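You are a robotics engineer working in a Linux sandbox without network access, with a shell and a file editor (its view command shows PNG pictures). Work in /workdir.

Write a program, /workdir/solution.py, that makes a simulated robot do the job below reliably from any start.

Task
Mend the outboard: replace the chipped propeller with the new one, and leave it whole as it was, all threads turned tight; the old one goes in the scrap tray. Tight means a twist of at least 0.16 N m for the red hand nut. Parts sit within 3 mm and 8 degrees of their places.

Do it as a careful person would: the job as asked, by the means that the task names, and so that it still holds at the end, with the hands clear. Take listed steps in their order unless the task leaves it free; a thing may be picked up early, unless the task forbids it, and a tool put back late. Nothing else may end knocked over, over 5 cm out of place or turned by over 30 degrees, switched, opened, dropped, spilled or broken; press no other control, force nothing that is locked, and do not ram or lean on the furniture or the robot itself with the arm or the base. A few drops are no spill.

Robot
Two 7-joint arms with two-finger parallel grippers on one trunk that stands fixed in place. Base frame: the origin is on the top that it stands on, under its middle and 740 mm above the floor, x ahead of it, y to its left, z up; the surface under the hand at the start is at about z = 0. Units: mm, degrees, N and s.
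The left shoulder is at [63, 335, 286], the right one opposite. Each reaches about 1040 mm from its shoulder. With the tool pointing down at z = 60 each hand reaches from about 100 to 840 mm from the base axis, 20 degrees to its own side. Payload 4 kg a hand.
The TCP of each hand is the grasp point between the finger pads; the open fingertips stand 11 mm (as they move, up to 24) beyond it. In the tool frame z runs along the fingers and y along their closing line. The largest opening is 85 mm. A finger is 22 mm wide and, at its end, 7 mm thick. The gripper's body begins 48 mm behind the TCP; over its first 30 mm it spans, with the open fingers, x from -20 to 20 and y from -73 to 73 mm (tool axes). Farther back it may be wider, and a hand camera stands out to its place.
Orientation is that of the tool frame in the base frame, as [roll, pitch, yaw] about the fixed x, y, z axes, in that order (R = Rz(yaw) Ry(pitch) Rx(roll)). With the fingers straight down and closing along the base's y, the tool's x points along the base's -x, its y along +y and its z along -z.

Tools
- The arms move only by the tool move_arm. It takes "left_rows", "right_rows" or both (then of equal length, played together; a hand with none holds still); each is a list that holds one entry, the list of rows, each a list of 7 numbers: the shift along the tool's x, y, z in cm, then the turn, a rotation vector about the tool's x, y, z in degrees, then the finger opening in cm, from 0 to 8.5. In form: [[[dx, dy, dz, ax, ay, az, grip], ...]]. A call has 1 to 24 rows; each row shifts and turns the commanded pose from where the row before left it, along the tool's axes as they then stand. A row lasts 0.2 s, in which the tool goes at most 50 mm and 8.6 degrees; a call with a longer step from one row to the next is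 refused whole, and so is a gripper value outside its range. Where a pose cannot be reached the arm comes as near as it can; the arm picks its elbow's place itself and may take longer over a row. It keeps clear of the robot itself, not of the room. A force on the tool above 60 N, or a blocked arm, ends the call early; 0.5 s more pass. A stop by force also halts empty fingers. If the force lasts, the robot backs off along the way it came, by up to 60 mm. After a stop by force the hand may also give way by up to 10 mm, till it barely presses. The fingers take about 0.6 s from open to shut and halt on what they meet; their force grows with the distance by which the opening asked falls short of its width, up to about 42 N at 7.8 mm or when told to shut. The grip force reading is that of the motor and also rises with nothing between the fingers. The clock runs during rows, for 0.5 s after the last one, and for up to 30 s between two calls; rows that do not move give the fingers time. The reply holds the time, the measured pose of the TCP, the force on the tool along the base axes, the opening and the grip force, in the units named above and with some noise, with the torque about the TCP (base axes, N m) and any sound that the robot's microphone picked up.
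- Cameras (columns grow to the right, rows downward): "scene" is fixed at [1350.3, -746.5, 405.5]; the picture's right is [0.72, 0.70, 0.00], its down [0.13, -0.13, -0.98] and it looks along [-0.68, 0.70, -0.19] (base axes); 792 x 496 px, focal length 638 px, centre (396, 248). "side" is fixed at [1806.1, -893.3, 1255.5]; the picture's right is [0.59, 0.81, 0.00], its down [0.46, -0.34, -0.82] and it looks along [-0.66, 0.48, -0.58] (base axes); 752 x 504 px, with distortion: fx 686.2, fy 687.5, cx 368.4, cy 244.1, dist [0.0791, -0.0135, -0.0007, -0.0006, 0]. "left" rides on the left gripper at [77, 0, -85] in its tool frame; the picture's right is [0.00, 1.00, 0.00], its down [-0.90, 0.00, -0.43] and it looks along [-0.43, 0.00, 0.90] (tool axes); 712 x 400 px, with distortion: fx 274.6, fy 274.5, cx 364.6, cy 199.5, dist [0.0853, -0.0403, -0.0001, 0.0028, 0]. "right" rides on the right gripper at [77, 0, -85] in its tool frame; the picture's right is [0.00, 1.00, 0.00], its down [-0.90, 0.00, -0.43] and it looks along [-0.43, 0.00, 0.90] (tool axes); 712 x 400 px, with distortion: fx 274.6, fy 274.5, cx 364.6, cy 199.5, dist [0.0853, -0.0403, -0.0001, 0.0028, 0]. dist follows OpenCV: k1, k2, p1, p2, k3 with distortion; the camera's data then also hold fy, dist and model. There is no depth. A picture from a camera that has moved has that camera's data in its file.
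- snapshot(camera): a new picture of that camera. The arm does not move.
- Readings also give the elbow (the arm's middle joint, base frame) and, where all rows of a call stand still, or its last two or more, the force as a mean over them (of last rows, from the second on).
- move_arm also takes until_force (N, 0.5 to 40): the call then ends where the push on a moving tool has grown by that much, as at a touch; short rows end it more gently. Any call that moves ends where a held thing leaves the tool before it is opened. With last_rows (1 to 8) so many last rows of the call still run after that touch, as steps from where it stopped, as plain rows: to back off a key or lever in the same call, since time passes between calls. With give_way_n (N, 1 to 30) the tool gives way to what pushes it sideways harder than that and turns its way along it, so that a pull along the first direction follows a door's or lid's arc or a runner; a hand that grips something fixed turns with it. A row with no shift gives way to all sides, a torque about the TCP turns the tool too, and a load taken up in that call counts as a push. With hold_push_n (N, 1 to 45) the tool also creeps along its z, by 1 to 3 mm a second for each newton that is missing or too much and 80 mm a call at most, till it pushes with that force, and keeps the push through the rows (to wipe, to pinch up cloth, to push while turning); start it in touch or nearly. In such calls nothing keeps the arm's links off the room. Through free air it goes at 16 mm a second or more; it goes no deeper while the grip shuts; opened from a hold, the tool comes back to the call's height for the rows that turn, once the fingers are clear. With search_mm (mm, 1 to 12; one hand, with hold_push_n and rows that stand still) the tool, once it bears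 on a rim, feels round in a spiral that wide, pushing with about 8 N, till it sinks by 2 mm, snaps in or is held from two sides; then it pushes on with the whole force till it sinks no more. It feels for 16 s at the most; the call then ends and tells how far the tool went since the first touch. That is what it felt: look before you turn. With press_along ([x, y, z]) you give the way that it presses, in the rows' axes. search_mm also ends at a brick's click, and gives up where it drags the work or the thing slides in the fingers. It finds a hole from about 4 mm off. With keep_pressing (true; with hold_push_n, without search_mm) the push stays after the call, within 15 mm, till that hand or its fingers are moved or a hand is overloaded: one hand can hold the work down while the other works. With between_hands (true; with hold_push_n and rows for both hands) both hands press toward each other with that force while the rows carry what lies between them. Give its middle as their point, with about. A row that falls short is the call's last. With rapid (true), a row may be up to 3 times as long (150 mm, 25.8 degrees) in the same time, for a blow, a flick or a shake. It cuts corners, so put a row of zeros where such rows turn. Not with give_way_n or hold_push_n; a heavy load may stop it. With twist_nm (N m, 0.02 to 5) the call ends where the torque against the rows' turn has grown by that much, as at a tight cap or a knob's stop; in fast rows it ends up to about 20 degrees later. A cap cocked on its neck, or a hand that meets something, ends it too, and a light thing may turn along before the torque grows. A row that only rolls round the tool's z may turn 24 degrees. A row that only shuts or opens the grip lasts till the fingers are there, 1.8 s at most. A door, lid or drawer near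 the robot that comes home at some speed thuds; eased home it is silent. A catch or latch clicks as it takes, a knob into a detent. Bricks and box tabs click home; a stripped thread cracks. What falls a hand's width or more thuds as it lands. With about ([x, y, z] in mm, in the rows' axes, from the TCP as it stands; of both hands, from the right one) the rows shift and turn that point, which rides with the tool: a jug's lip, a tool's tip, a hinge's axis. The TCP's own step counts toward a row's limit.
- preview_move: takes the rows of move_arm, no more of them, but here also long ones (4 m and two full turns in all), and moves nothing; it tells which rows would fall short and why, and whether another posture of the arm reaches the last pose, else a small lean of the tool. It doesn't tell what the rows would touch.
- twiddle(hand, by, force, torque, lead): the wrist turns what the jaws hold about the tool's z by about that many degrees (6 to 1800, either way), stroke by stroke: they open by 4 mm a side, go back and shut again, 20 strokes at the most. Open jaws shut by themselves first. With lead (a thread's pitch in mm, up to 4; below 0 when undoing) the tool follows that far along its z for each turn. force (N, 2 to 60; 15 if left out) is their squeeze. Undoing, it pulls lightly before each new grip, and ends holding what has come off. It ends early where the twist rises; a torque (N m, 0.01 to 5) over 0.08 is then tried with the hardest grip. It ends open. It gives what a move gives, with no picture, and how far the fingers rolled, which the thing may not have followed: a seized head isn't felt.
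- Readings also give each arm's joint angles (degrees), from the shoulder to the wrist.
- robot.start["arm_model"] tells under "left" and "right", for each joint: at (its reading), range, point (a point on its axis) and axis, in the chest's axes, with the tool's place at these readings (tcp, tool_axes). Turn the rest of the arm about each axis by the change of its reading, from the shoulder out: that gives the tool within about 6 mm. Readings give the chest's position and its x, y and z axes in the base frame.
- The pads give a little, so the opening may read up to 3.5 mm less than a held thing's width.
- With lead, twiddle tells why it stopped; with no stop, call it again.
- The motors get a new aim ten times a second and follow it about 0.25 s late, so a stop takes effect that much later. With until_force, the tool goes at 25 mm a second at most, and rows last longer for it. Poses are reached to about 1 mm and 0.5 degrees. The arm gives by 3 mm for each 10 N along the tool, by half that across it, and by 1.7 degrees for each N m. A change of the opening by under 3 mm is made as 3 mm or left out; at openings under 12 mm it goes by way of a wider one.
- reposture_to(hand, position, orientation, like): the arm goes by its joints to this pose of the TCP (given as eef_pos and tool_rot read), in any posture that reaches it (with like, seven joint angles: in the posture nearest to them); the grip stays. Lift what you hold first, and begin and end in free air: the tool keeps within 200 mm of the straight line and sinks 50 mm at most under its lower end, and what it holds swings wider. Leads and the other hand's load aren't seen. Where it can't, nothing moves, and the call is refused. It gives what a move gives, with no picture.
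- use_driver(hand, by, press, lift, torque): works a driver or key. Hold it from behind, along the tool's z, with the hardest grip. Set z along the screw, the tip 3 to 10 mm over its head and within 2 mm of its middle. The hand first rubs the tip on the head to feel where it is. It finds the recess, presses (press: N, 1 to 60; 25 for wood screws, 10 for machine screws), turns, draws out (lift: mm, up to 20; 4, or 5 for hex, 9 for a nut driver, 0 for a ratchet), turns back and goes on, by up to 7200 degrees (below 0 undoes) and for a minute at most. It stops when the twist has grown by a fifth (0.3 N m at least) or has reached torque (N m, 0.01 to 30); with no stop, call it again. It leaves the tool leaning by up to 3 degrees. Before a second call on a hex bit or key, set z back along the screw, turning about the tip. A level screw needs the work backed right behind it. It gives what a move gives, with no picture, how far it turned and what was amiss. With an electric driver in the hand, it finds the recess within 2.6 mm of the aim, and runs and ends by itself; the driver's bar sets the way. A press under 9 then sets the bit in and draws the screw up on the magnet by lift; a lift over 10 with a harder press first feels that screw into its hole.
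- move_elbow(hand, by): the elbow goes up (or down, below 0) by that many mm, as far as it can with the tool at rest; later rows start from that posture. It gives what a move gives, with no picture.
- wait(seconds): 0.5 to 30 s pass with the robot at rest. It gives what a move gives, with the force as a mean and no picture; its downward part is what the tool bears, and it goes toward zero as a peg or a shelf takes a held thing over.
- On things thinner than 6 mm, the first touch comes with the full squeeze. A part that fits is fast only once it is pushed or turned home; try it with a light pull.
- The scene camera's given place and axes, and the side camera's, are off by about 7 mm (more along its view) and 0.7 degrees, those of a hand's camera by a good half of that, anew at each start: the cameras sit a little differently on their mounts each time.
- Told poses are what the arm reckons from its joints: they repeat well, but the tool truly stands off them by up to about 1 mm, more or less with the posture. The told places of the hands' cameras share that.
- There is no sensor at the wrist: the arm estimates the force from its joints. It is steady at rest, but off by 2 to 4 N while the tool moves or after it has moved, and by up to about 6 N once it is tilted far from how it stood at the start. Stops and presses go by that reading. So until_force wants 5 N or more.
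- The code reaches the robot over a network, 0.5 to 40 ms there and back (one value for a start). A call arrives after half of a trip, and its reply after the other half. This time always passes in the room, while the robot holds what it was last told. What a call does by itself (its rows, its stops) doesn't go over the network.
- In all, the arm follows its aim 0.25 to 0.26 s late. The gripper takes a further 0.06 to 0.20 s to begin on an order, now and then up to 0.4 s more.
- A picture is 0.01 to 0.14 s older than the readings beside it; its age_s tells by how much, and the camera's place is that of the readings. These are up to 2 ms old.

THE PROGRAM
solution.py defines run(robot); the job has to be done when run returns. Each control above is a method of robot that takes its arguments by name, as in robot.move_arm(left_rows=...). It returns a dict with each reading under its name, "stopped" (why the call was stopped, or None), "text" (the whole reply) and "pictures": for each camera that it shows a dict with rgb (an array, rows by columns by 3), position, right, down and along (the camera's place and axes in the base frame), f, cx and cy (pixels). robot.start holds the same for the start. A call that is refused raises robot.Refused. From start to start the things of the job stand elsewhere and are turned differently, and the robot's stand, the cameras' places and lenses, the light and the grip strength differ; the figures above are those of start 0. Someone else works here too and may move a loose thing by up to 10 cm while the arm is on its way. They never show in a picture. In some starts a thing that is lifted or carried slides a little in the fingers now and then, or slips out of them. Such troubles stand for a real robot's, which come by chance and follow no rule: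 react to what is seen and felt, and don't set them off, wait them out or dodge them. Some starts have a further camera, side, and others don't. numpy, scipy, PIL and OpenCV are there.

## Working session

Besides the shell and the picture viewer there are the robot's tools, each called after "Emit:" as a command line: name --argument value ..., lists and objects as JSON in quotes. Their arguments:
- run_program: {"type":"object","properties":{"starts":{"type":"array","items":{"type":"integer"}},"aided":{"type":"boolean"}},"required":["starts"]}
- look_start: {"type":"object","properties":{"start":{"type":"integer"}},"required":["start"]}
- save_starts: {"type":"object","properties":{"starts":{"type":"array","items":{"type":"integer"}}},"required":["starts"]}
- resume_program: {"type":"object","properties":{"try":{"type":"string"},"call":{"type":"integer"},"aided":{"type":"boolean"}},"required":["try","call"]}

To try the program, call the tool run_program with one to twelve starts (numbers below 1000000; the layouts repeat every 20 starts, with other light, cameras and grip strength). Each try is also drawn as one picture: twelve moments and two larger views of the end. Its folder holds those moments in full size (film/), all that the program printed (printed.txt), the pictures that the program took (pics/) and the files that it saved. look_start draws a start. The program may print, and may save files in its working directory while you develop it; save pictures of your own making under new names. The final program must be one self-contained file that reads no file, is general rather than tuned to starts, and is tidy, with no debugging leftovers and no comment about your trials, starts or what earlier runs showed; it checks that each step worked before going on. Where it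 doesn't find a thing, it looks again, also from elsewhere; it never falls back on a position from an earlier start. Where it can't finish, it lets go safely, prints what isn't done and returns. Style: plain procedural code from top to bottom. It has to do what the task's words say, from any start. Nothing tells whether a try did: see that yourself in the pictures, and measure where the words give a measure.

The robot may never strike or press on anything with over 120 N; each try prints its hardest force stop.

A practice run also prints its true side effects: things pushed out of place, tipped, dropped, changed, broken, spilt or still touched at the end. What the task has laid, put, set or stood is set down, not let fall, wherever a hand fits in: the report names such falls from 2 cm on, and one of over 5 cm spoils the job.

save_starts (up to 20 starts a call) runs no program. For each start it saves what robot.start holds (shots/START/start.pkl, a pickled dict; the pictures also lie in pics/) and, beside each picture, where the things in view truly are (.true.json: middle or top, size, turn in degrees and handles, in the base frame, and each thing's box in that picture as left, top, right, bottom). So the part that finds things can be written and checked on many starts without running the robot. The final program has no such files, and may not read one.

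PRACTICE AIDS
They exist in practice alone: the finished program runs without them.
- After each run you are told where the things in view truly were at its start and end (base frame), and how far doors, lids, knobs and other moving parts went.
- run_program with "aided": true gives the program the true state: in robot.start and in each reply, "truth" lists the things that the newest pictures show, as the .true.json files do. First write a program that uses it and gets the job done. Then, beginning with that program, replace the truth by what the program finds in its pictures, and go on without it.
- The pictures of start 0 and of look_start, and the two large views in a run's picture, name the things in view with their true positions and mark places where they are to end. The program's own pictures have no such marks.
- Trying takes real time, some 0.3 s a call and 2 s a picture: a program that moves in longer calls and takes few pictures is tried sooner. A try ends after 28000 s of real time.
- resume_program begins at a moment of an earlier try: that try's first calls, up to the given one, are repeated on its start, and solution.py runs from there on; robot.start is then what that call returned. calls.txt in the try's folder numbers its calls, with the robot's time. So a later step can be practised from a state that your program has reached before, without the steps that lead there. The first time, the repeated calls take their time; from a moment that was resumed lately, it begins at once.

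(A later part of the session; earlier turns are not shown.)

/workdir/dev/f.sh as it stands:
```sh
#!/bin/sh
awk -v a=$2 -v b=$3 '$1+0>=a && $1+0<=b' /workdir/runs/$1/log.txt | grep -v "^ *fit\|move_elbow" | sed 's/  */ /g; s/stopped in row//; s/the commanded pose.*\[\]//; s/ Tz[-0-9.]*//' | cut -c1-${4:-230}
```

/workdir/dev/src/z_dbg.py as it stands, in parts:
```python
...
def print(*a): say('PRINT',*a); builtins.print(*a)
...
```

Emit:
run_program --starts '[113,312,325,337,347,332,343,354,341,333,329,321]' --aided true

```text
start 113: the program ran to its end; ended at 649 s after 362 calls; force stops 0; side effects: none; picture: runs/037_start113/film.png
truly, at the start (base frame, mm): new propeller middle [381.0, 467.0, 26.0], turned 107.0 degrees; brass spacer middle [330.0, 250.0, 176.0], turned -90.0 degrees; zinc anode ring middle [330.0, 250.0, 188.0], turned -90.0 degrees; red hand nut middle [330.0, 250.0, 201.0], turned -90.0 degrees; black cone cap middle [330.0, 250.0, 225.0], turned -90.0 degrees; chipped propeller middle [316.0, 246.0, 144.0], turned -90.0 degrees; scrap tray top [221.0, -40.0, 4.0], turned -74.0 degrees
truly, at the end (base frame, mm): new propeller middle [340.0, 240.0, 144.0], turned 30.0 degrees; brass spacer middle [331.0, 250.0, 176.0], turned -90.0 degrees; zinc anode ring middle [329.0, 250.0, 188.0], turned -60.0 degrees; red hand nut middle [330.0, 250.0, 201.0], turned -180.0 degrees; black cone cap middle [330.0, 250.0, 225.0], turned -56.0 degrees; chipped propeller middle [210.0, -35.0, 30.0], turned -141.0 degrees; scrap tray top [221.0, -40.0, 4.0], turned -74.0 degrees
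The outboard is mended.

start 312: the program ran to its end; ended at 1016 s after 507 calls; force stops 0; side effects: prop new was dropped, not set down; picture: runs/037_start312/film.png
truly, at the start (base frame, mm): new propeller middle [196.0, 172.0, 26.0], turned -120.0 degrees; brass spacer middle [600.0, 30.0, 176.0], turned 0.0 degrees; zinc anode ring middle [600.0, 30.0, 188.0], turned 0.0 degrees; red hand nut middle [600.0, 30.0, 201.0], turned 0.0 degrees; black cone cap middle [600.0, 30.0, 225.0], turned 0.0 degrees; chipped propeller middle [604.0, 16.0, 144.0], turned 0.0 degrees; scrap tray top [862.0, -62.0, 4.0], turned -14.0 degrees; peg basket middle [240.0, -230.0, 20.0], turned -9.0 degrees; gear oil bottle middle [420.0, 410.0, 96.0], turned 0.0 degrees
truly, at the end (base frame, mm): new propeller middle [603.0, 17.0, 144.0], turned 0.0 degrees; brass spacer middle [601.0, 30.0, 176.0], turned 6.0 degrees; zinc anode ring middle [601.0, 30.0, 188.0], turned 0.0 degrees; red hand nut middle [600.0, 30.0, 201.0], turned -28.0 degrees; black cone cap middle [600.0, 30.0, 225.0], turned 30.0 degrees; chipped propeller middle [858.0, -74.0, 30.0], turned -27.0 degrees; scrap tray top [862.0, -62.0, 4.0], turned -14.0 degrees; gear oil bottle middle [420.0, 410.0, 96.0], turned 0.0 degrees; marine grease tub middle [300.0, 390.0, 40.0], turned 0.0 degrees
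The outboard is mended.

start 325: the program ran to its end; ended at 605 s after 334 calls; force stops 0; side effects: none; picture: runs/037_start325/film.png
truly, at the start (base frame, mm): new propeller middle [340.0, -63.0, 26.0], turned -108.0 degrees; brass spacer middle [550.0, -70.0, 176.0], turned 0.0 degrees; zinc anode ring middle [550.0, -70.0, 188.0], turned 0.0 degrees; red hand nut middle [550.0, -70.0, 201.0], turned 0.0 degrees; black cone cap middle [550.0, -70.0, 225.0], turned 0.0 degrees; chipped propeller middle [554.0, -84.0, 144.0], turned 0.0 degrees; scrap tray top [868.0, -115.0, 4.0], turned 32.0 degrees; gear oil bottle middle [370.0, 310.0, 96.0], turned 0.0 degrees; marine grease tub middle [250.0, 290.0, 40.0], turned 0.0 degrees
truly, at the end (base frame, mm): new propeller middle [536.0, -66.0, 144.0], turned -120.0 degrees; brass spacer middle [550.0, -70.0, 176.0], turned 31.0 degrees; zinc anode ring middle [550.0, -70.0, 188.0], turned -30.0 degrees; red hand nut middle [550.0, -70.0, 201.0], turned -89.0 degrees; black cone cap middle [550.0, -70.0, 225.0], turned 59.0 degrees; chipped propeller middle [872.0, -127.0, 30.0], turned -1.0 degrees; scrap tray top [868.0, -115.0, 4.0], turned 32.0 degrees; gear oil bottle middle [370.0, 310.0, 96.0], turned 0.0 degrees
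The outboard is mended.

start 337: the program ran to its end; ended at 647 s after 340 calls; force stops 0; side effects: none; picture: runs/037_start337/film.png
truly, at the start (base frame, mm): new propeller middle [418.0, 42.0, 26.0], turned -178.0 degrees; brass spacer middle [600.0, -70.0, 176.0], turned 0.0 degrees; zinc anode ring middle [600.0, -70.0, 188.0], turned 0.0 degrees; red hand nut middle [600.0, -70.0, 201.0], turned 0.0 degrees; black cone cap middle [600.0, -70.0, 225.0], turned 0.0 degrees; chipped propeller middle [604.0, -84.0, 144.0], turned 0.0 degrees; scrap tray top [888.0, -55.0, 4.0], turned -6.0 degrees; gear oil bottle middle [420.0, 310.0, 96.0], turned 0.0 degrees; marine grease tub middle [300.0, 290.0, 40.0], turned 0.0 degrees
truly, at the end (base frame, mm): new propeller middle [610.0, -60.0, 144.0], turned 119.0 degrees; brass spacer middle [601.0, -70.0, 176.0], turned -1.0 degrees; zinc anode ring middle [599.0, -70.0, 188.0], turned 0.0 degrees; red hand nut middle [600.0, -70.0, 201.0], turned -118.0 degrees; black cone cap middle [600.0, -70.0, 225.0], turned 58.0 degrees; chipped propeller middle [889.0, -69.0, 30.0], turned 3.0 degrees; scrap tray top [888.0, -55.0, 4.0], turned -6.0 degrees; gear oil bottle middle [420.0, 310.0, 96.0], turned 0.0 degrees; marine grease tub middle [300.0, 290.0, 40.0], turned 0.0 degrees
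The outboard is mended.

start 347: the program ran to its end; ended at 748 s after 386 calls; force stops 0; side effects: none; picture: runs/037_start347/film.png
truly, at the start (base frame, mm): new propeller middle [405.0, -59.0, 26.0], turned -166.0 degrees; brass spacer middle [600.0, -20.0, 176.0], turned 0.0 degrees; zinc anode ring middle [600.0, -20.0, 188.0], turned 0.0 degrees; red hand nut middle [600.0, -20.0, 201.0], turned 0.0 degrees; black cone cap middle [600.0, -20.0, 225.0], turned 0.0 degrees; chipped propeller middle [604.0, -34.0, 144.0], turned 0.0 degrees; scrap tray top [880.0, -99.0, 4.0], turned 20.0 degrees; gear oil bottle middle [420.0, 360.0, 96.0], turned 0.0 degrees; marine grease tub middle [300.0, 340.0, 40.0], turned 0.0 degrees
truly, at the end (base frame, mm): new propeller middle [610.0, -10.0, 144.0], turned 120.0 degrees; brass spacer middle [601.0, -20.0, 176.0], turned 0.0 degrees; zinc anode ring middle [600.0, -21.0, 188.0], turned 0.0 degrees; red hand nut middle [600.0, -20.0, 201.0], turned -177.0 degrees; black cone cap middle [600.0, -20.0, 225.0], turned 29.0 degrees; chipped propeller middle [885.0, -114.0, 30.0], turned 0.0 degrees; scrap tray top [880.0, -99.0, 4.0], turned 20.0 degrees; gear oil bottle middle [420.0, 360.0, 96.0], turned 0.0 degrees; marine grease tub middle [300.0, 340.0, 40.0], turned 0.0 degrees
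The outboard is mended.

start 332: the program ran to its end; ended at 675 s after 373 calls; force stops 0; side effects: none; picture: runs/037_start332/film.png
truly, at the start (base frame, mm): new propeller middle [196.0, 172.0, 26.0], turned -120.0 degrees; brass spacer middle [600.0, 30.0, 176.0], turned 0.0 degrees; zinc anode ring middle [600.0, 30.0, 188.0], turned 0.0 degrees; red hand nut middle [600.0, 30.0, 201.0], turned 0.0 degrees; black cone cap middle [600.0, 30.0, 225.0], turned 0.0 degrees; chipped propeller middle [604.0, 16.0, 144.0], turned 0.0 degrees; scrap tray top [862.0, -62.0, 4.0], turned -14.0 degrees; peg basket middle [240.0, -230.0, 20.0], turned -9.0 degrees
truly, at the end (base frame, mm): new propeller middle [586.0, 33.0, 144.0], turned -118.0 degrees; brass spacer middle [600.0, 30.0, 176.0], turned 1.0 degrees; zinc anode ring middle [599.0, 30.0, 188.0], turned 1.0 degrees; red hand nut middle [600.0, 30.0, 201.0], turned -16.0 degrees; black cone cap middle [600.0, 30.0, 225.0], turned 30.0 degrees; chipped propeller middle [859.0, -77.0, 30.0], turned -27.0 degrees; scrap tray top [862.0, -62.0, 4.0], turned -14.0 degrees; gear oil bottle middle [420.0, 410.0, 96.0], turned 0.0 degrees; marine grease tub middle [300.0, 390.0, 40.0], turned 0.0 degrees
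The outboard is mended.

start 343: the program ran to its end; ended at 642 s after 358 calls; force stops 0; side effects: none; picture: runs/037_start343/film.png
truly, at the start (base frame, mm): new propeller middle [204.0, 96.0, 26.0], turned 25.0 degrees; brass spacer middle [550.0, 30.0, 176.0], turned 0.0 degrees; zinc anode ring middle [550.0, 30.0, 188.0], turned 0.0 degrees; red hand nut middle [550.0, 30.0, 201.0], turned 0.0 degrees; black cone cap middle [550.0, 30.0, 225.0], turned 0.0 degrees; chipped propeller middle [554.0, 16.0, 144.0], turned 0.0 degrees; scrap tray top [832.0, 30.0, 4.0], turned -5.0 degrees; gear oil bottle middle [370.0, 410.0, 96.0], turned 0.0 degrees; peg basket middle [190.0, -230.0, 20.0], turned -9.0 degrees
truly, at the end (base frame, mm): new propeller middle [554.0, 17.0, 144.0], turned 1.0 degrees; brass spacer middle [551.0, 30.0, 176.0], turned 0.0 degrees; zinc anode ring middle [549.0, 30.0, 188.0], turned 1.0 degrees; red hand nut middle [550.0, 30.0, 201.0], turned -46.0 degrees; black cone cap middle [550.0, 30.0, 225.0], turned 29.0 degrees; chipped propeller middle [829.0, 14.0, 30.0], turned -21.0 degrees; scrap tray top [832.0, 30.0, 4.0], turned -5.0 degrees; gear oil bottle middle [370.0, 410.0, 96.0], turned 0.0 degrees; marine grease tub middle [250.0, 390.0, 40.0], turned 0.0 degrees
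The outboard is mended.

start 354: the program ran to its end; ended at 556 s after 308 calls; force stops 0; side effects: none; picture: runs/037_start354/film.png
truly, at the start (base frame, mm): new propeller middle [308.0, 479.0, 26.0], turned -96.0 degrees; brass spacer middle [330.0, 250.0, 176.0], turned -90.0 degrees; zinc anode ring middle [330.0, 250.0, 188.0], turned -90.0 degrees; red hand nut middle [330.0, 250.0, 201.0], turned -90.0 degrees; black cone cap middle [330.0, 250.0, 225.0], turned -90.0 degrees; chipped propeller middle [316.0, 246.0, 144.0], turned -90.0 degrees; scrap tray top [254.0, -75.0, 4.0], turned -112.0 degrees; leaflet middle [559.0, -127.0, 133.0], turned -89.0 degrees
truly, at the end (base frame, mm): new propeller middle [334.0, 264.0, 144.0], turned 150.0 degrees; brass spacer middle [330.0, 250.0, 176.0], turned -149.0 degrees; zinc anode ring middle [330.0, 250.0, 188.0], turned -90.0 degrees; red hand nut middle [330.0, 250.0, 201.0], turned 121.0 degrees; black cone cap middle [330.0, 250.0, 225.0], turned -120.0 degrees; chipped propeller middle [246.0, -67.0, 30.0], turned -139.0 degrees; scrap tray top [254.0, -75.0, 4.0], turned -112.0 degrees
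The outboard is mended.

start 341: the program ran to its end; ended at 607 s after 320 calls; force stops 0; side effects: none; picture: runs/037_start341/film.png
truly, at the start (base frame, mm): new propeller middle [501.0, 402.0, 26.0], turned 45.0 degrees; brass spacer middle [330.0, 150.0, 176.0], turned -90.0 degrees; zinc anode ring middle [330.0, 150.0, 188.0], turned -90.0 degrees; red hand nut middle [330.0, 150.0, 201.0], turned -90.0 degrees; black cone cap middle [330.0, 150.0, 225.0], turned -90.0 degrees; chipped propeller middle [316.0, 146.0, 144.0], turned -90.0 degrees; scrap tray top [300.0, -108.0, 4.0], turned -83.0 degrees
truly, at the end (base frame, mm): new propeller middle [340.0, 140.0, 144.0], turned 29.0 degrees; brass spacer middle [330.0, 149.0, 176.0], turned -1.0 degrees; zinc anode ring middle [330.0, 149.0, 188.0], turned -30.0 degrees; red hand nut middle [330.0, 150.0, 201.0], turned -179.0 degrees; black cone cap middle [330.0, 150.0, 225.0], turned -90.0 degrees; chipped propeller middle [286.0, -106.0, 30.0], turned -106.0 degrees; scrap tray top [300.0, -108.0, 4.0], turned -83.0 degrees
The outboard is mended.

start 333: the program ran to its end; ended at 710 s after 369 calls; force stops 0; side effects: none; picture: runs/037_start333/film.png
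truly, at the start (base frame, mm): new propeller middle [381.0, 467.0, 26.0], turned 107.0 degrees; brass spacer middle [330.0, 250.0, 176.0], turned -90.0 degrees; zinc anode ring middle [330.0, 250.0, 188.0], turned -90.0 degrees; red hand nut middle [330.0, 250.0, 201.0], turned -90.0 degrees; black cone cap middle [330.0, 250.0, 225.0], turned -90.0 degrees; chipped propeller middle [316.0, 246.0, 144.0], turned -90.0 degrees; scrap tray top [221.0, -40.0, 4.0], turned -74.0 degrees; leaflet middle [620.0, -54.0, 133.0], turned -97.0 degrees; gear oil bottle middle [710.0, 430.0, 96.0], turned -90.0 degrees
truly, at the end (base frame, mm): new propeller middle [340.0, 241.0, 144.0], turned 30.0 degrees; brass spacer middle [330.0, 250.0, 176.0], turned -90.0 degrees; zinc anode ring middle [331.0, 250.0, 188.0], turned -60.0 degrees; red hand nut middle [330.0, 250.0, 201.0], turned 179.0 degrees; black cone cap middle [330.0, 250.0, 225.0], turned -60.0 degrees; chipped propeller middle [211.0, -33.0, 30.0], turned -141.0 degrees; scrap tray top [221.0, -40.0, 4.0], turned -74.0 degrees
The outboard is mended.

start 329: the program ran to its end; ended at 620 s after 342 calls; force stops 0; side effects: none; picture: runs/037_start329/film.png
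truly, at the start (base frame, mm): new propeller middle [436.0, 431.0, 26.0], turned 56.0 degrees; brass spacer middle [330.0, 150.0, 176.0], turned -90.0 degrees; zinc anode ring middle [330.0, 150.0, 188.0], turned -90.0 degrees; red hand nut middle [330.0, 150.0, 201.0], turned -90.0 degrees; black cone cap middle [330.0, 150.0, 225.0], turned -90.0 degrees; chipped propeller middle [316.0, 146.0, 144.0], turned -90.0 degrees; scrap tray top [339.0, -80.0, 4.0], turned -87.0 degrees; leaflet middle [597.0, -166.0, 133.0], turned -87.0 degrees; scrap tray middle [339.0, -80.0, 15.0], turned -87.0 degrees
truly, at the end (base frame, mm): new propeller middle [340.0, 140.0, 144.0], turned 29.0 degrees; brass spacer middle [330.0, 150.0, 176.0], turned -61.0 degrees; zinc anode ring middle [330.0, 151.0, 188.0], turned -91.0 degrees; red hand nut middle [330.0, 150.0, 201.0], turned -151.0 degrees; black cone cap middle [330.0, 150.0, 225.0], turned -26.0 degrees; chipped propeller middle [327.0, -80.0, 30.0], turned -100.0 degrees; scrap tray top [339.0, -80.0, 4.0], turned -87.0 degrees
The outboard is mended.

start 321: the program ran to its end; ended at 586 s after 318 calls; force stops 0; side effects: none; picture: runs/037_start321/film.png
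truly, at the start (base frame, mm): new propeller middle [501.0, 402.0, 26.0], turned 45.0 degrees; brass spacer middle [330.0, 150.0, 176.0], turned -90.0 degrees; zinc anode ring middle [330.0, 150.0, 188.0], turned -90.0 degrees; red hand nut middle [330.0, 150.0, 201.0], turned -90.0 degrees; black cone cap middle [330.0, 150.0, 225.0], turned -90.0 degrees; chipped propeller middle [316.0, 146.0, 144.0], turned -90.0 degrees; scrap tray top [300.0, -108.0, 4.0], turned -83.0 degrees
truly, at the end (base frame, mm): new propeller middle [340.0, 140.0, 144.0], turned 30.0 degrees; brass spacer middle [331.0, 150.0, 176.0], turned -31.0 degrees; zinc anode ring middle [331.0, 150.0, 188.0], turned -90.0 degrees; red hand nut middle [330.0, 150.0, 201.0], turned -179.0 degrees; black cone cap middle [330.0, 150.0, 225.0], turned -91.0 degrees; chipped propeller middle [286.0, -108.0, 30.0], turned -106.0 degrees; scrap tray top [300.0, -108.0, 4.0], turned -83.0 degrees
The outboard is mended.
```

```bash
cd /workdir; python dev/rec.py 037; sh dev/f.sh 037_start312 340 800 250 | grep -v "fit_pose\|still_there\|swing_to\|brass" | head -70
```

```text
037_start113 OK [t0 m.47] 
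    374.9 recover(ring): [t0 m.53]
037_start312 OK [t0 m.50] 
    261.8 recover(ring): [t0 m.48] 
    410.8 recover(new): [t159 m.40 ERR13] grip(new r 20>20) [t180 m.46] TURN 
    571.1 recover(new): [t0 m.49] grip(new r 20>20) [t0 m.48] 
    727.8 recover(spacer): [t0 m.63]
037_start321 OK [t0 m.50]
037_start325 OK [t0 m.52]
037_start329 OK [t0 m.48]
037_start332 OK [t0 m.47] approachFalse [t0 m.49]
037_start333 OK [t0 m.45] 
    313.9 recover(new): [t0 m.47] 
    373.8 recover(new): [t6 m.47]
037_start337 OK no.13 [t0 m.49]
037_start341 OK [t0 m.48]
037_start343 OK [t0 m.46] approachFalse [t0 m.54]
037_start347 OK [t0 m.48] 
    326.2 recover(new): [t0 m.49] 
    461.8 recover(nut): [t0 m.50] grip(nut r 50>50) [t0 m.52]
037_start354 OK [t0 m.46]
 342.3 < travel([209.7, 168.7, 116.1] 76.00 0.00) = None | r [210.2,168.0,116.5] [76,0] F[4.0,1.8,1.4] gap68.0 j[60,42,-23,86,18,56,-12] 
 345.2 < approach(new 76.00 0.00 68.00) = True | r [209.7,168.4,60.9] [76,0] F[-0.5,-1.1,1.9] gap68.0 j[61,46,-21,89,20,48,-13] T[210.0,168.0,26.0] y-120.0 t0
 347.7 < shut_on(new) = None | r [208.8,168.3,60.8] [76,0] F[1.1,1.2,1.6] gap43.7 j[61,46,-21,89,20,48,-14] T[209.0,168.0,26.0] y-120.0 t0
 351.1 call172 move_arm {} STOP: 5 (right hand): the held thing left the tool; the commanded pose is now the ['heard: thud'] r [209.7,167.8,274.6] [76,0] F[1.2,-0.5,1.5] gap0.0 j[59,33,-25,71,14,79,-7] T[210.0,170.0,26.0] y-118.0 t0
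 351.1 < travel([599.6, 30.0, 297.9] 76.00) = EXC Lost | r [209.7,167.8,274.6] [76,0] F[1.2,-0.5,1.5] gap0.0 j[59,33,-25,71,14,79,-7] T[210.0,170.0,26.0] y-118.0 t0
 351.1 < thread_on(new) = EXC Lost | r [209.7,167.8,274.6] [76,0] F[1.2,-0.5,1.5] gap0.0 j[59,33,-25,71,14,79,-7] T[210.0,170.0,26.0] y-118.0 t0
 351.1 < mount(new) = EXC Lost | r [209.7,167.8,274.6] [76,0] F[1.2,-0.5,1.5] gap0.0 j[59,33,-25,71,14,79,-7] T[210.0,170.0,26.0] y-118.0 t0
 351.1 > recover(new)
 353.5 > find(new [209.7, 167.8, 274.6])
 357.1 < travel([209.7, 167.8, 260.0] 163.26) = None | r [210.2,167.7,258.7] [163,0] F[-2.4,0.3,3.5] gap85.3 j[50,38,-44,72,26,80,70] 
 362.7 < travel([209.7, 167.8, 260.0] 73.26) = None | r [209.7,167.6,260.0] [73,0] F[0.6,1.1,1.0] gap85.3 j[80,31,12,74,-6,76,5] 
 366.3 < travel([209.7, 167.8, 260.0] -16.74) = None | r [209.5,167.9,260.2] [-17,0] F[0.3,2.4,-0.2] gap85.3 j[93,33,34,75,-18,78,-76] 
 369.4 < travel([208.7, 170.7, 106.0] -16.54) = None | r [209.4,170.4,106.0] [-17,0] F[0.5,1.3,-0.6] gap85.3 j[91,43,30,88,-24,56,-70] 
 373.2 < travel([208.7, 170.7, 106.0] 73.46) = None | r [208.1,171.1,106.1] [73,0] F[1.7,1.2,1.1] gap85.3 j[77,40,6,87,-5,53,4] 
 377.0 < travel([208.7, 170.7, 106.0] 163.46) = None | r [208.9,170.2,106.0] [164,0] F[0.8,2.1,0.7] gap85.3 j[62,42,-18,87,15,54,79] 
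 377.0 < examine(new [208.7, 170.7, 26.0]) = True | T[210.0,170.0,26.0] y-118.0 t0
 377.0 < find(new [209.7, 167.8, 274.6]) = None | r [208.9,170.2,106.0] [164,0] F[0.8,2.1,0.7] gap85.3 j[62,42,-18,87,15,54,79] T[210.0,170.0,26.0] y-118.0 t0
 377.0 < recover(new) = None | r [208.9,170.2,106.0] [164,0] F[0.8,2.1,0.7] gap85.3 j[62,42,-18,87,15,54,79] T[210.0,170.0,26.0] y-118.0 t0
 377.0 > mount(new)
 377.0 < choose_grip(new {at=[209.5, 170.9, 26.0] up=[0.0, 0.0, 1.0] match=0.48 yaw=3.00 fresh=True} room 0.00 ()) = (right 78.00 0.00 68.00 0.00) | T[210.0,170.0,26.0] y-118.0 t0
 399.6 < travel([209.5, 170.9, 116.1] 78.00 0.00) = None | r [209.8,171.4,115.2] [78,0] F[-1.9,0.8,1.9] gap68.5 j[76,40,4,86,-4,54,8] 
 403.3 < approach(new 78.00 0.00 68.00) = True | r [209.0,170.5,61.5] [78,0] F[2.3,2.1,3.7] gap68.5 j[76,44,4,89,-4,47,8] T[210.0,170.0,26.0] y-118.0 t0
 404.9 < shut_on(new) = None | r [209.4,170.5,61.3] [78,0] F[0.6,0.8,3.0] gap43.7 j[76,44,4,89,-4,47,8] T[210.0,171.0,26.0] y-118.0 t0
 410.8 call196 move_arm {} STOP: 17 (right hand): the held thing left the tool; the commanded pose is now th ['heard: thud'] r [466.8,115.3,302.5] [77,0] F[0.7,1.3,0.5] gap0.0 j[50,44,7,43,-5,94,32] T[404.0,212.0,33.0] y27.0 t159
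 410.8 < travel([599.6, 30.3, 298.5] 76.00) = EXC Lost | r [466.8,115.3,302.5] [77,0] F[0.7,1.3,0.5] gap0.0 j[50,44,7,43,-5,94,32] T[404.0,212.0,33.0] y27.0 t159
 410.8 < thread_on(new) = EXC Lost | r [466.8,115.3,302.5] [77,0] F[0.7,1.3,0.5] gap0.0 j[50,44,7,43,-5,94,32] T[404.0,212.0,33.0] y27.0 t159
 410.8 < mount(new) = EXC Lost | r [466.8,115.3,302.5] [77,0] F[0.7,1.3,0.5] gap0.0 j[50,44,7,43,-5,94,32] T[404.0,212.0,33.0] y27.0 t159
 410.8 > recover(new)
 413.2 > find(new [466.8, 115.3, 302.5])
 416.2 < travel([466.8, 115.3, 260.0] 137.59) = None | r [466.2,115.3,258.7] [138,0] F[0.2,2.2,0.8] gap85.3 j[45,44,-5,50,4,87,88] 
 419.8 < travel([466.8, 115.3, 260.0] 47.59) = None | r [466.4,115.2,260.1] [48,0] F[-0.1,0.0,1.3] gap85.3 j[53,43,14,52,-10,86,6] 
 423.6 < travel([466.8, 115.3, 260.0] -42.41) = None | r [466.7,115.3,260.2] [-42,0] F[-0.8,1.9,0.9] gap85.3 j[61,45,33,52,-23,88,-78] 
 428.1 < travel([344.8, 165.3, 106.0] -31.84) = None | r [344.2,165.3,106.3] [-32,0] F[1.2,1.5,0.9] gap85.3 j[75,48,29,76,-24,62,-75] 
 431.9 < travel([404.8, 165.3, 106.0] 58.16) = None | r [404.6,165.7,105.8] [58,0] F[-0.3,1.1,2.1] gap85.3 j[58,50,7,66,-5,64,6] 
 435.6 < travel([404.8, 165.3, 106.0] 148.16) = None | r [404.4,166.0,105.9] [148,0] F[1.4,-0.3,2.4] gap85.3 j[48,51,-15,66,13,64,85] 
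 435.6 < examine(new [404.8, 225.3, 26.0]) = True | T[404.0,212.0,33.0] y27.0 t159
 435.6 < find(new [466.8, 115.3, 302.5]) = None | r [404.4,166.0,105.9] [148,0] F[1.4,-0.3,2.4] gap85.3 j[48,51,-15,66,13,64,85] T[404.0,212.0,33.0] y27.0 t159
 435.6 < recover(new) = None | r [404.4,166.0,105.9] [148,0] F[1.4,-0.3,2.4] gap85.3 j[48,51,-15,66,13,64,85] T[404.0,212.0,33.0] y27.0 t159
 435.6 > mount(new)
 435.6 < choose_grip(new {at=[406.6, 224.6, 26.0] up=[-0.0, -0.0, -1.0] match=0.40 yaw=46.00 fresh=True} room 0.00 ()) = (right 61.00 20 68.00 20.00) | T[404.0,212.0,33.0] y27.0 t159
 458.1 < travel([395.2, 204.1, 116.3] 61.00 20) = None | r [395.4,203.4,116.3] [61,20] F[2.1,1.0,0.6] gap68.0 j[60,41,5,87,-9,32,11] 
 463.2 < approach(new 61.00 20 68.00) = True | r [404.0,218.6,64.9] [61,20] F[0.0,0.9,0.6] gap68.0 j[59,48,4,85,-9,28,11] T[404.0,212.0,33.0] y27.0 t159
 464.8 < shut_on(new) = None | r [404.0,218.7,64.9] [61,20] F[-0.6,0.8,1.3] gap43.7 j[60,48,4,85,-9,28,11] T[407.0,223.0,26.0] y14.0 t180
 468.1 < parking_spot(new 20.00) = ([600.0, -210.0] 12.53) | T[398.0,207.0,85.0] y14.0 t180
 475.1 < travel([595.2, -211.1, 175.0] 12.53 20.00) = None | r [594.3,-211.2,174.5] [12,20] F[0.2,2.3,-1.3] gap43.7 j[26,28,20,101,-18,34,16] T[599.0,-211.0,130.0] y-33.0 t180
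 480.4 < lower(64.96) = 5.94 | r [595.3,-211.7,70.9] [12,20] F[0.5,1.5,-1.3] gap43.7 j[20,38,11,106,-24,17,22] T[600.0,-211.0,26.0] y-33.0 t180
 482.6 < release(new {at=[600.0, -210.0, 26.1] up=[-0.0, -0.0, -1.0] yaw=-2.47}) = None | r [596.0,-211.7,126.0] [12,20] F[0.5,0.7,-0.5] gap68.0 j[23,32,16,104,-20,26,18] T[600.0,-211.0,26.0] y-33.0 t180
 482.6 < park(new 20.00) = None | r [596.0,-211.7,126.0] [12,20] F[0.5,0.7,-0.5] gap68.0 j[23,32,16,104,-20,26,18] T[600.0,-211.0,26.0] y-33.0 t180
 486.9 < unwind() = None | r [469.8,-239.7,419.6] [13,0] F[2.2,1.4,1.7] gap68.0 j[12,15,0,69,0,96,0] 
 490.9 < travel([600.0, -210.0, 106.1] 102.53) = None | r [598.7,-209.7,106.0] [102,0] F[-0.2,0.4,0.1] gap84.8 j[3,46,-17,79,14,58,79] 
 494.5 < travel([600.0, -210.0, 106.1] 12.53) = None | r [599.7,-210.0,105.5] [13,0] F[0.6,1.7,-0.6] gap85.3 j[15,44,5,80,-5,56,4] 
 498.3 < travel([600.0, -210.0, 106.1] -77.47) = None | r [600.1,-209.5,105.8] [-78,0] F[1.7,0.7,0.3] gap85.3 j[29,46,30,80,-24,60,-72] 
 498.3 < examine(new [600.0, -210.0, 26.1]) = True | T[600.0,-211.0,26.0] y-33.0 t180
 498.3 < choose_grip(new {at=[599.9, -210.1, 26.0] up=[-0.0, -0.0, -1.0] match=0.46 yaw=92.00 fresh=True} room 0.00 ()) = (right 17.00 0.00 68.00 0.00) | T[600.0,-211.0,26.0] y-33.0 t180
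 521.5 < travel([599.9, -210.1, 119.1] 17.00 0.00) = None | r [599.7,-210.2,119.2] [17,0] F[1.4,2.3,2.1] gap68.0 j[15,43,5,79,-4,58,8] 
 524.4 < approach(new 17.00 0.00 68.00) = True | r [599.7,-210.8,63.4] [17,0] F[2.7,1.1,1.8] gap68.0 j[15,47,4,82,-4,51,8] T[600.0,-211.0,26.0] y-33.0 t180
 526.2 < shut_on(new) = None | r [601.8,-210.4,65.2] [17,0] F[0.8,1.9,4.5] gap44.1 j[15,47,4,82,-5,51,8] T[601.0,-211.0,26.0] y-32.0 t180
 529.5 > turn_over(new)
 533.6 < unwind() = None | r [470.2,-239.3,419.3] [13,0] F[1.7,1.6,-0.7] gap44.1 j[13,15,1,68,0,97,0] T[470.0,-240.0,380.0] y-36.0 t179
 568.2 < turn_over(new) = None | l [450.9,299.8,438.3] [90,-1] F[-0.3,0.5,0.9] gap44.1 j[-4,12,-10,70,2,99,-96] T[451.0,300.0,405.0] y138.0 t0
 568.2 < parking_spot(new 0.00) = ([230.0, 100.0] -53.53) | T[451.0,300.0,405.0] y138.0 t0
 571.1 call265 move_arm {} STOP: 13 (left hand): the held thing left the tool;  l [359.2,168.9,309.3] [20,0] F[0.8,0.8,0.2] gap12.8 j[6,6,-25,100,3,74,-52] T[338.0,211.0,37.0] y13.0 t21
 571.1 < travel([230.0, 100.0, 171.1] -53.53 0.00) = EXC Lost | l [359.2,168.9,309.3] [20,0] F[0.8,0.8,0.2] gap12.8 j[6,6,-25,100,3,74,-52] T[338.0,211.0,37.0] y13.0 t21
 571.1 < park(new 0.00) = EXC Lost | l [359.2,168.9,309.3] [20,0] F[0.8,0.8,0.2] gap12.8 j[6,6,-25,100,3,74,-52] T[338.0,211.0,37.0] y13.0 t21
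 571.1 < mount(new) = EXC Lost | l [359.2,168.9,309.3] [20,0] F[0.8,0.8,0.2] gap12.8 j[6,6,-25,100,3,74,-52] T[338.0,211.0,37.0] y13.0 t21
 571.1 > recover(new)
 573.6 > find(new [359.2, 168.9, 309.3])
 577.5 < unwind() = None | l [429.1,130.3,419.9] [-28,0] F[-0.6,0.4,0.6] gap68.0 j[27,15,-1,68,0,97,0] 
 589.5 < travel([359.2, 168.9, 260.0] -30.95) = None | r [358.7,167.9,260.0] [-31,0] F[1.7,1.0,1.4] gap84.8 j[55,40,-8,57,6,83,-93] 
 593.3 < travel([359.2, 168.9, 260.0] 59.05) = None | r [359.8,169.5,260.3] [59,0] F[-0.9,2.2,1.4] gap84.8 j[47,43,-27,56,18,84,-11] 
```

```bash
cd /workdir && grep -n "left the tool" runs/037_start{312,333,347,113}/log.txt runs/033_start11[45]/log.txt | sed 's/  */ /g' | cut -c1-360; awk '$1>=243 && $1<=268' runs/037_start312/calls.txt | tr '\n' ';'; cat runs/037_start312/printed.txt; sh dev/f.sh 037_start312 593 740 200 | grep -v "fit_pose\|still_there\|swing_to\|brass\|travel"
```

```text
runs/037_start312/log.txt:56: 261.8 call118 move_arm {} STOP:stopped in row 5 (right hand): the held thing left the tool; the commanded pose is now the [] r [599.8,29.6,256.7] [46,0] F[0.1,1.4,1.9] Tz-0.02 gap0.0 j[27,55,-27,32,22,96,5] T[600.0,30.0,188.0] y0.0 t0
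runs/037_start312/log.txt:109: 351.1 call172 move_arm {} STOP:stopped in row 5 (right hand): the held thing left the tool; the commanded pose is now the ['heard: thud'] r [209.7,167.8,274.6] [76,0] F[1.2,-0.5,1.5] Tz-0.16 gap0.0 j[59,33,-25,71,14,79,-7] T[210.0,170.0,26.0] y-118.0 t0
runs/037_start312/log.txt:135: 410.8 call196 move_arm {} STOP:stopped in row 17 (right hand): the held thing left the tool; the commanded pose is now th ['heard: thud'] r [466.8,115.3,302.5] [77,0] F[0.7,1.3,0.5] Tz-0.05 gap0.0 j[50,44,7,43,-5,94,32] T[404.0,212.0,33.0] y27.0 t159
runs/037_start312/log.txt:185: 571.1 call265 move_arm {} STOP:stopped in row 13 (left hand): the held thing left the tool; the commanded pose is now the [] l [359.2,168.9,309.3] [20,0] F[0.8,0.8,0.2] Tz0.22 gap12.8 j[6,6,-25,100,3,74,-52] T[338.0,211.0,37.0] y13.0 t21
runs/037_start312/log.txt:251: 727.8 call337 move_arm {} STOP:stopped in row 5 (right hand): the held thing left the tool; the commanded pose is now the ['heard: thud'] r [390.4,120.3,213.0] [54,0] F[0.5,0.6,0.1] Tz-0.02 gap0.0 j[46,39,-15,69,10,73,-6] T[391.0,119.0,6.0] y8.0 t0
runs/037_start333/log.txt:97: 313.9 call161 move_arm {} STOP:stopped in row 3 (left hand): the held thing left the tool; the commanded pose is now the [] l [369.9,459.7,124.2] [32,0] F[-0.4,0.9,-1.0] Tz-0.18 gap25.2 j[-16,20,9,122,-5,38,-3] T[345.0,468.0,26.0] y120.0 t0
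runs/037_start333/log.txt:121: 373.8 call188 move_arm {} STOP:stopped in row 16 (left hand): the held thing left the tool; the commanded pose is now the ['heard: thud'] l [354.9,347.6,302.7] [-33,0] F[1.3,0.9,-0.4] Tz-0.05 gap1.7 j[-27,0,-23,108,0,72,37] T[371.0,368.0,29.0] y24.0 t6
runs/037_start347/log.txt:96: 326.2 call158 move_arm {} STOP:stopped in row 3 (right hand): the held thing left the tool; the commanded pose is now the [] r [411.8,-72.1,125.0] [29,0] F[1.1,0.2,-1.2] Tz0.03 gap33.2 j[30,30,-9,104,6,46,-13] T[404.0,-63.0,27.0] y-162.0 t2
runs/037_start347/log.txt:176: 461.8 call233 move_arm {} STOP:stopped in row 12 (right hand): the held thing left the tool; the commanded pose is now th ['heard: thud'] r [522.9,33.0,265.3] [29,0] F[-0.9,-0.8,-0.1] Tz-0.02 gap0.0 j[38,41,-1,54,1,85,-9] T[498.0,59.0,8.0] y-71.0 t1
runs/037_start113/log.txt:133: 374.9 call200 move_arm {} STOP:stopped in row 1 (left hand): the held thing left the tool; the commanded pose is now the [] l [399.8,580.3,89.1] [36,0] F[-0.5,0.7,-1.3] Tz-0.03 gap0.0 j[-26,32,14,109,-12,40,12] T[409.0,574.0,6.0] y-1.0 t0
runs/033_start114/log.txt:94: 314.3 call160 move_arm {} STOP:stopped in row 11 (left hand): the held thing left the tool; the commanded pose is now the ['heard: thud'] l [341.5,420.8,301.4] [9,0] F[0.1,0.3,-0.3] Tz0.3 gap0.0 j[-5,-1,13,108,0,72,9] T[334.0,437.0,29.0] y-115.0 t3
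runs/033_start114/log.txt:176: 449.6 call245 move_arm {} STOP:stopped in row 5 (left hand): the held thing left the tool; the commanded pose is now the ['heard: thud'] l [379.5,91.0,220.5] [-37,0] F[0.5,-0.6,-0.3] Tz0.07 gap0.0 j[14,20,-30,102,12,60,-11] T[384.0,119.0,8.0] y97.0 t0
runs/033_start115/log.txt:60: 263.0 call122 move_arm {} STOP:stopped in row 10 (right hand): the held thing left the tool; the commanded pose is now th ['heard: thud'] r [370.4,36.2,169.8] [52,0] F[0.5,0.3,0.5] Tz0.02 gap0.0 j[50,31,1,92,-1,57,3] T[402.0,42.0,6.0] y5.0 t0
243 527.6 s move_arm;244 529.5 s move_arm;245 531.8 s move_arm;246 533.6 s reposture_to;247 536.1 s move_arm;248 540.0 s move_arm;249 543.5 s move_arm;250 546.6 s move_arm;251 548.1 s move_arm;252 548.8 s move_arm;253 550.3 s move_arm;254 551.0 s move_arm;255 551.8 s move_arm;256 552.5 s move_arm;257 554.3 s move_arm;258 556.1 s move_arm;259 557.2 s move_arm;260 558.7 s move_arm;261 561.8 s move_arm;262 563.1 s move_arm;263 566.5 s move_arm;264 568.2 s move_arm;265 571.1 s move_arm;266 572.5 s move_arm;267 573.6 s move_arm;268 574.3 s move_arm;The outboard is mended.
 609.7 < examine(new [325.5, 189.0, 26.0]) = True | T[327.0,189.0,26.0] y22.0 t0
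 609.7 < find(new [359.2, 168.9, 309.3]) = None | r [264.5,127.8,105.9] [-27,0] F[1.1,1.1,1.4] gap84.8 j[82,40,26,93,-21,52,-76] T[327.0,189.0,26.0] y22.0 t0
 609.7 < recover(new) = None | r [264.5,127.8,105.9] [-27,0] F[1.1,1.1,1.4] gap84.8 j[82,40,26,93,-21,52,-76] T[327.0,189.0,26.0] y22.0 t0
 609.7 > mount(new)
 609.7 < choose_grip(new {at=[325.5, 190.5, 26.0] up=[0.0, 0.0, 1.0] match=0.49 yaw=23.00 fresh=True} room 0.00 ()) = (right 68.00 20 68.00 20.00) | T[327.0,189.0,26.0] y22.0 t0
 636.3 < approach(new 68.00 20 68.00) = True | r [324.3,184.3,61.8] [68,20] F[0.2,1.0,1.3] gap67.6 j[58,42,-5,100,2,18,5] T[327.0,189.0,26.0] y22.0 t0
 637.9 < shut_on(new) = None | r [324.6,184.2,61.7] [68,20] F[0.6,2.2,1.0] gap43.7 j[58,42,-5,100,2,18,5] T[327.0,189.0,26.0] y22.0 t0
 639.8 < parking_spot(new 20.00) = ([600.0, -210.0] 12.53) | T[319.0,172.0,86.0] y22.0 t1
 652.8 < lower(61.83) = -0.43 | r [595.5,-211.0,61.4] [13,20] F[0.1,0.1,-1.0] gap43.7 j[16,39,5,107,-13,15,12] T[600.0,-211.0,26.0] y-33.0 t1
 655.0 < release(new {at=[600.0, -210.0, 26.0] up=[0.0, 0.0, 1.0] yaw=-32.47}) = None | r [595.4,-211.4,116.9] [13,20] F[-0.3,1.4,-0.9] gap68.0 j[17,33,7,104,-11,23,11] T[600.0,-211.0,26.0] y-33.0 t0
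 655.0 < park(new 20.00) = None | r [595.4,-211.4,116.9] [13,20] F[-0.3,1.4,-0.9] gap68.0 j[17,33,7,104,-11,23,11] T[600.0,-211.0,26.0] y-33.0 t0
 659.3 < unwind() = None | r [469.9,-238.4,420.4] [12,0] F[2.5,1.2,-1.2] gap68.0 j[13,15,0,69,0,96,0] 
 670.9 < examine(new [600.0, -210.0, 26.0]) = True | T[600.0,-211.0,26.0] y-33.0 t0
 670.9 < choose_grip(new {at=[600.5, -210.2, 26.0] up=[0.0, 0.0, 1.0] match=0.48 yaw=88.00 fresh=True} room 0.00 ()) = (right 13.00 0.00 68.00 0.00) | T[600.0,-211.0,26.0] y-33.0 t0
 694.8 < approach(new 13.00 0.00 68.00) = True | r [599.5,-210.7,60.8] [13,0] F[-0.7,-0.1,1.1] gap68.0 j[10,48,-5,82,5,51,-3] T[600.0,-211.0,26.0] y-33.0 t0
 696.4 < shut_on(new) = None | r [599.6,-210.5,60.8] [13,0] F[-0.5,-0.3,1.2] gap43.7 j[10,48,-5,82,5,51,-4] T[601.0,-211.0,26.0] y-33.0 t0
 713.0 < lower(178.80) = 0.20 | r [598.6,30.0,179.0] [46,0] F[-1.1,0.4,4.5] gap43.7 j[30,54,-12,45,10,82,8] T[599.0,30.0,144.0] y0.0 t0
 713.0 < thread_on(new) = {at=[599.6, 30.1, 144.0] up=[0.0, 0.0, 1.0] yaw=1.00 mounted=True loose=True} | r [598.6,30.0,179.0] [46,0] F[-1.1,0.4,4.5] gap43.7 j[30,54,-12,45,10,82,8] T[599.0,30.0,144.0
 715.7 < release(new {at=[599.6, 30.1, 144.0] up=[0.0, 0.0, 1.0] yaw=1.00 mounted=True loose=True}) = None | r [598.2,29.1,230.4] [46,0] F[0.3,1.1,0.8] gap68.0 j[30,53,-12,37,10,90,8] T[599.0,30.0,144
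 716.4 < seen_on_shaft(new) = True | r [599.3,30.8,239.6] [46,0] F[0.8,1.3,0.2] gap85.3 j[30,53,-12,36,10,91,8] T[599.0,30.0,144.0] y0.0 t0
 716.4 < mount(new) = True | r [599.3,30.8,239.6] [46,0] F[0.8,1.3,0.2] gap85.3 j[30,53,-12,36,10,91,8] T[599.0,30.0,144.0] y0.0 t0
 716.4 > mount(spacer)
 716.4 < choose_grip(spacer {at=[390.0, 120.0, 6.0] up=[0.0, 0.0, 1.0] yaw=8.75} room 0.00 ()) = (right 53.75 0.00 53.20 0.00) | T[391.0,120.0,6.0] y8.0 t0
 723.3 < approach(spacer 53.75 0.00 53.20) = True | r [390.9,120.1,25.6] [54,0] F[-1.4,1.1,1.1] gap53.1 j[47,52,-12,81,13,48,-9] T[391.0,120.0,6.0] y8.0 t0
 724.5 < shut_on(spacer) = None | r [390.8,120.1,25.5] [54,0] F[-1.6,1.1,1.1] gap28.8 j[47,52,-12,81,13,48,-9] T[391.0,120.0,6.0] y8.0 t0
 727.8 call337 move_arm {} STOP: 5 (right hand): the held thing left the tool; the commanded pose is now the ['heard: thud'] r [390.4,120.3,213.0] [54,0] F[0.5,0.6,0.1] gap0.0 j[46,39,-15,69,10,73,-6]
 727.8 < thread_on(spacer) = EXC Lost | r [390.4,120.3,213.0] [54,0] F[0.5,0.6,0.1] gap0.0 j[46,39,-15,69,10,73,-6] T[391.0,119.0,6.0] y8.0 t0
 727.8 < mount(spacer) = EXC Lost | r [390.4,120.3,213.0] [54,0] F[0.5,0.6,0.1] gap0.0 j[46,39,-15,69,10,73,-6] T[391.0,119.0,6.0] y8.0 t0
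 727.8 > recover(spacer)
 730.4 > find(spacer [390.4, 120.3, 213.0])
```

View /workdir/runs/037_start312/film.png

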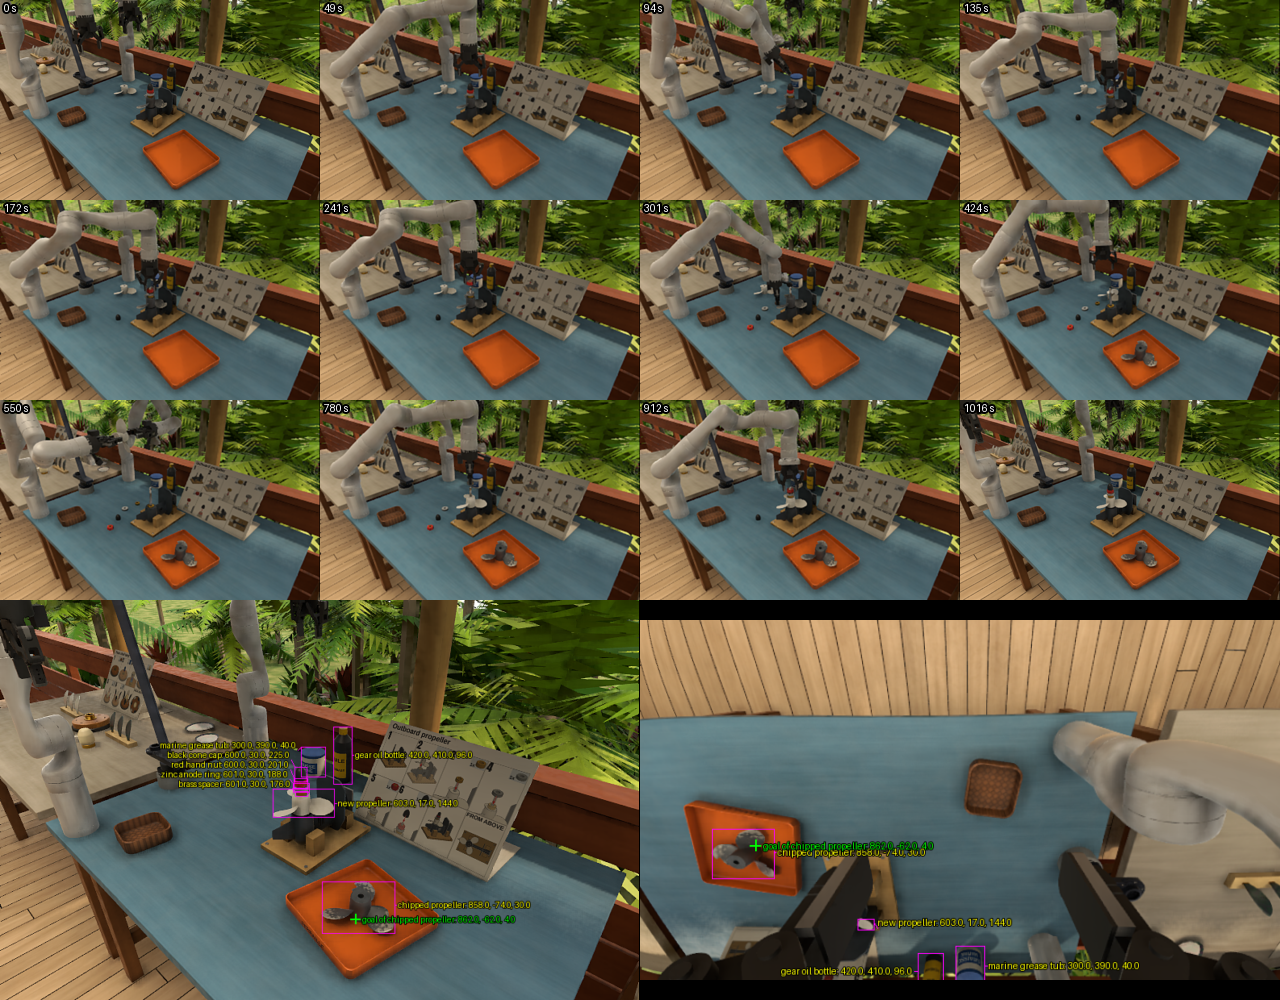

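```bash
cd /workdir && cat > solution.py <<'E'
import cv2
def run(robot):
    r = robot.start
    for h in ('left', 'right'):
        print(h, r[h + '_eef_pos'], r[h + '_finger_gap'], r[h + '_gripper_force'])
    r = robot.wait(seconds=1)
    s = robot.snapshot(camera='left')
    print([(t['name'], t.get('centre'), t.get('handles'), t.get('yaw'), t.get('tilt')) for t in s['truth'] if 'new' in t['name']])
    cv2.imwrite('held.png', s['pictures']['left']['rgb'][:, :, ::-1])
E
```

```text
(no output)
```

Emit:
resume_program --try "037_start312" --call 264 --aided true

```text
start 312: the program ran to its end; ended at 570 s after 2 calls; force stops 0; side effects: prop new is still touched; picture: runs/038_start312/film.png
truly, at the start (base frame, mm): new propeller middle [196.0, 172.0, 26.0], turned -120.0 degrees; brass spacer middle [600.0, 30.0, 176.0], turned 0.0 degrees; zinc anode ring middle [600.0, 30.0, 188.0], turned 0.0 degrees; red hand nut middle [600.0, 30.0, 201.0], turned 0.0 degrees; black cone cap middle [600.0, 30.0, 225.0], turned 0.0 degrees; chipped propeller middle [604.0, 16.0, 144.0], turned 0.0 degrees; scrap tray top [862.0, -62.0, 4.0], turned -14.0 degrees; peg basket middle [240.0, -230.0, 20.0], turned -9.0 degrees; gear oil bottle middle [420.0, 410.0, 96.0], turned 0.0 degrees
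truly, at the end (base frame, mm): new propeller middle [457.0, 313.0, 405.0], turned 138.0 degrees; brass spacer middle [390.0, 120.0, 6.0], turned 8.0 degrees; zinc anode ring middle [380.0, 29.0, 6.0], turned 3.0 degrees; red hand nut middle [470.0, -140.0, 8.0], turned -48.0 degrees; black cone cap middle [431.0, -59.0, 15.0], turned 20.0 degrees; chipped propeller middle [858.0, -74.0, 30.0], turned -27.0 degrees; scrap tray top [862.0, -62.0, 4.0], turned -14.0 degrees; gear oil bottle middle [420.0, 410.0, 96.0], turned 0.0 degrees; marine grease tub middle [300.0, 390.0, 40.0], turned 0.0 degrees
left [450.7, 299.7, 438.5] 44.1 43.5
right [298.9, -379.9, 479.7] 84.8 0.2
[('new propeller', [457.0, 313.0, 405.0], [[451.0, 300.0, 423.0]], 138.0, 0)]
```

Emit:
resume_program --try "037_start312" --call 267 --aided true

```text
start 312: the program ran to its end; ended at 577 s after 2 calls; force stops 0; side effects: none; picture: runs/039_start312/film.png
truly, at the start (base frame, mm): new propeller middle [196.0, 172.0, 26.0], turned -120.0 degrees; brass spacer middle [600.0, 30.0, 176.0], turned 0.0 degrees; zinc anode ring middle [600.0, 30.0, 188.0], turned 0.0 degrees; red hand nut middle [600.0, 30.0, 201.0], turned 0.0 degrees; black cone cap middle [600.0, 30.0, 225.0], turned 0.0 degrees; chipped propeller middle [604.0, 16.0, 144.0], turned 0.0 degrees; scrap tray top [862.0, -62.0, 4.0], turned -14.0 degrees; peg basket middle [240.0, -230.0, 20.0], turned -9.0 degrees; gear oil bottle middle [420.0, 410.0, 96.0], turned 0.0 degrees
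truly, at the end (base frame, mm): new propeller middle [213.0, 29.0, 26.0], turned 17.0 degrees; brass spacer middle [390.0, 120.0, 6.0], turned 8.0 degrees; zinc anode ring middle [380.0, 29.0, 6.0], turned 3.0 degrees; red hand nut middle [470.0, -140.0, 8.0], turned -48.0 degrees; black cone cap middle [431.0, -59.0, 15.0], turned 20.0 degrees; chipped propeller middle [858.0, -74.0, 30.0], turned -27.0 degrees; scrap tray top [862.0, -62.0, 4.0], turned -14.0 degrees; marine grease tub middle [300.0, 390.0, 40.0], turned 0.0 degrees; gear oil bottle middle [420.0, 410.0, 96.0], turned 0.0 degrees; peg basket middle [240.0, -230.0, 20.0], turned -9.0 degrees
left [236.9, 102.2, 234.0] 68.5 0.0
right [299.6, -379.3, 479.6] 84.8 0.2
[('new propeller', [213.0, 29.0, 26.0], [[206.0, 41.0, 44.0]], 17.0, 0)]
```

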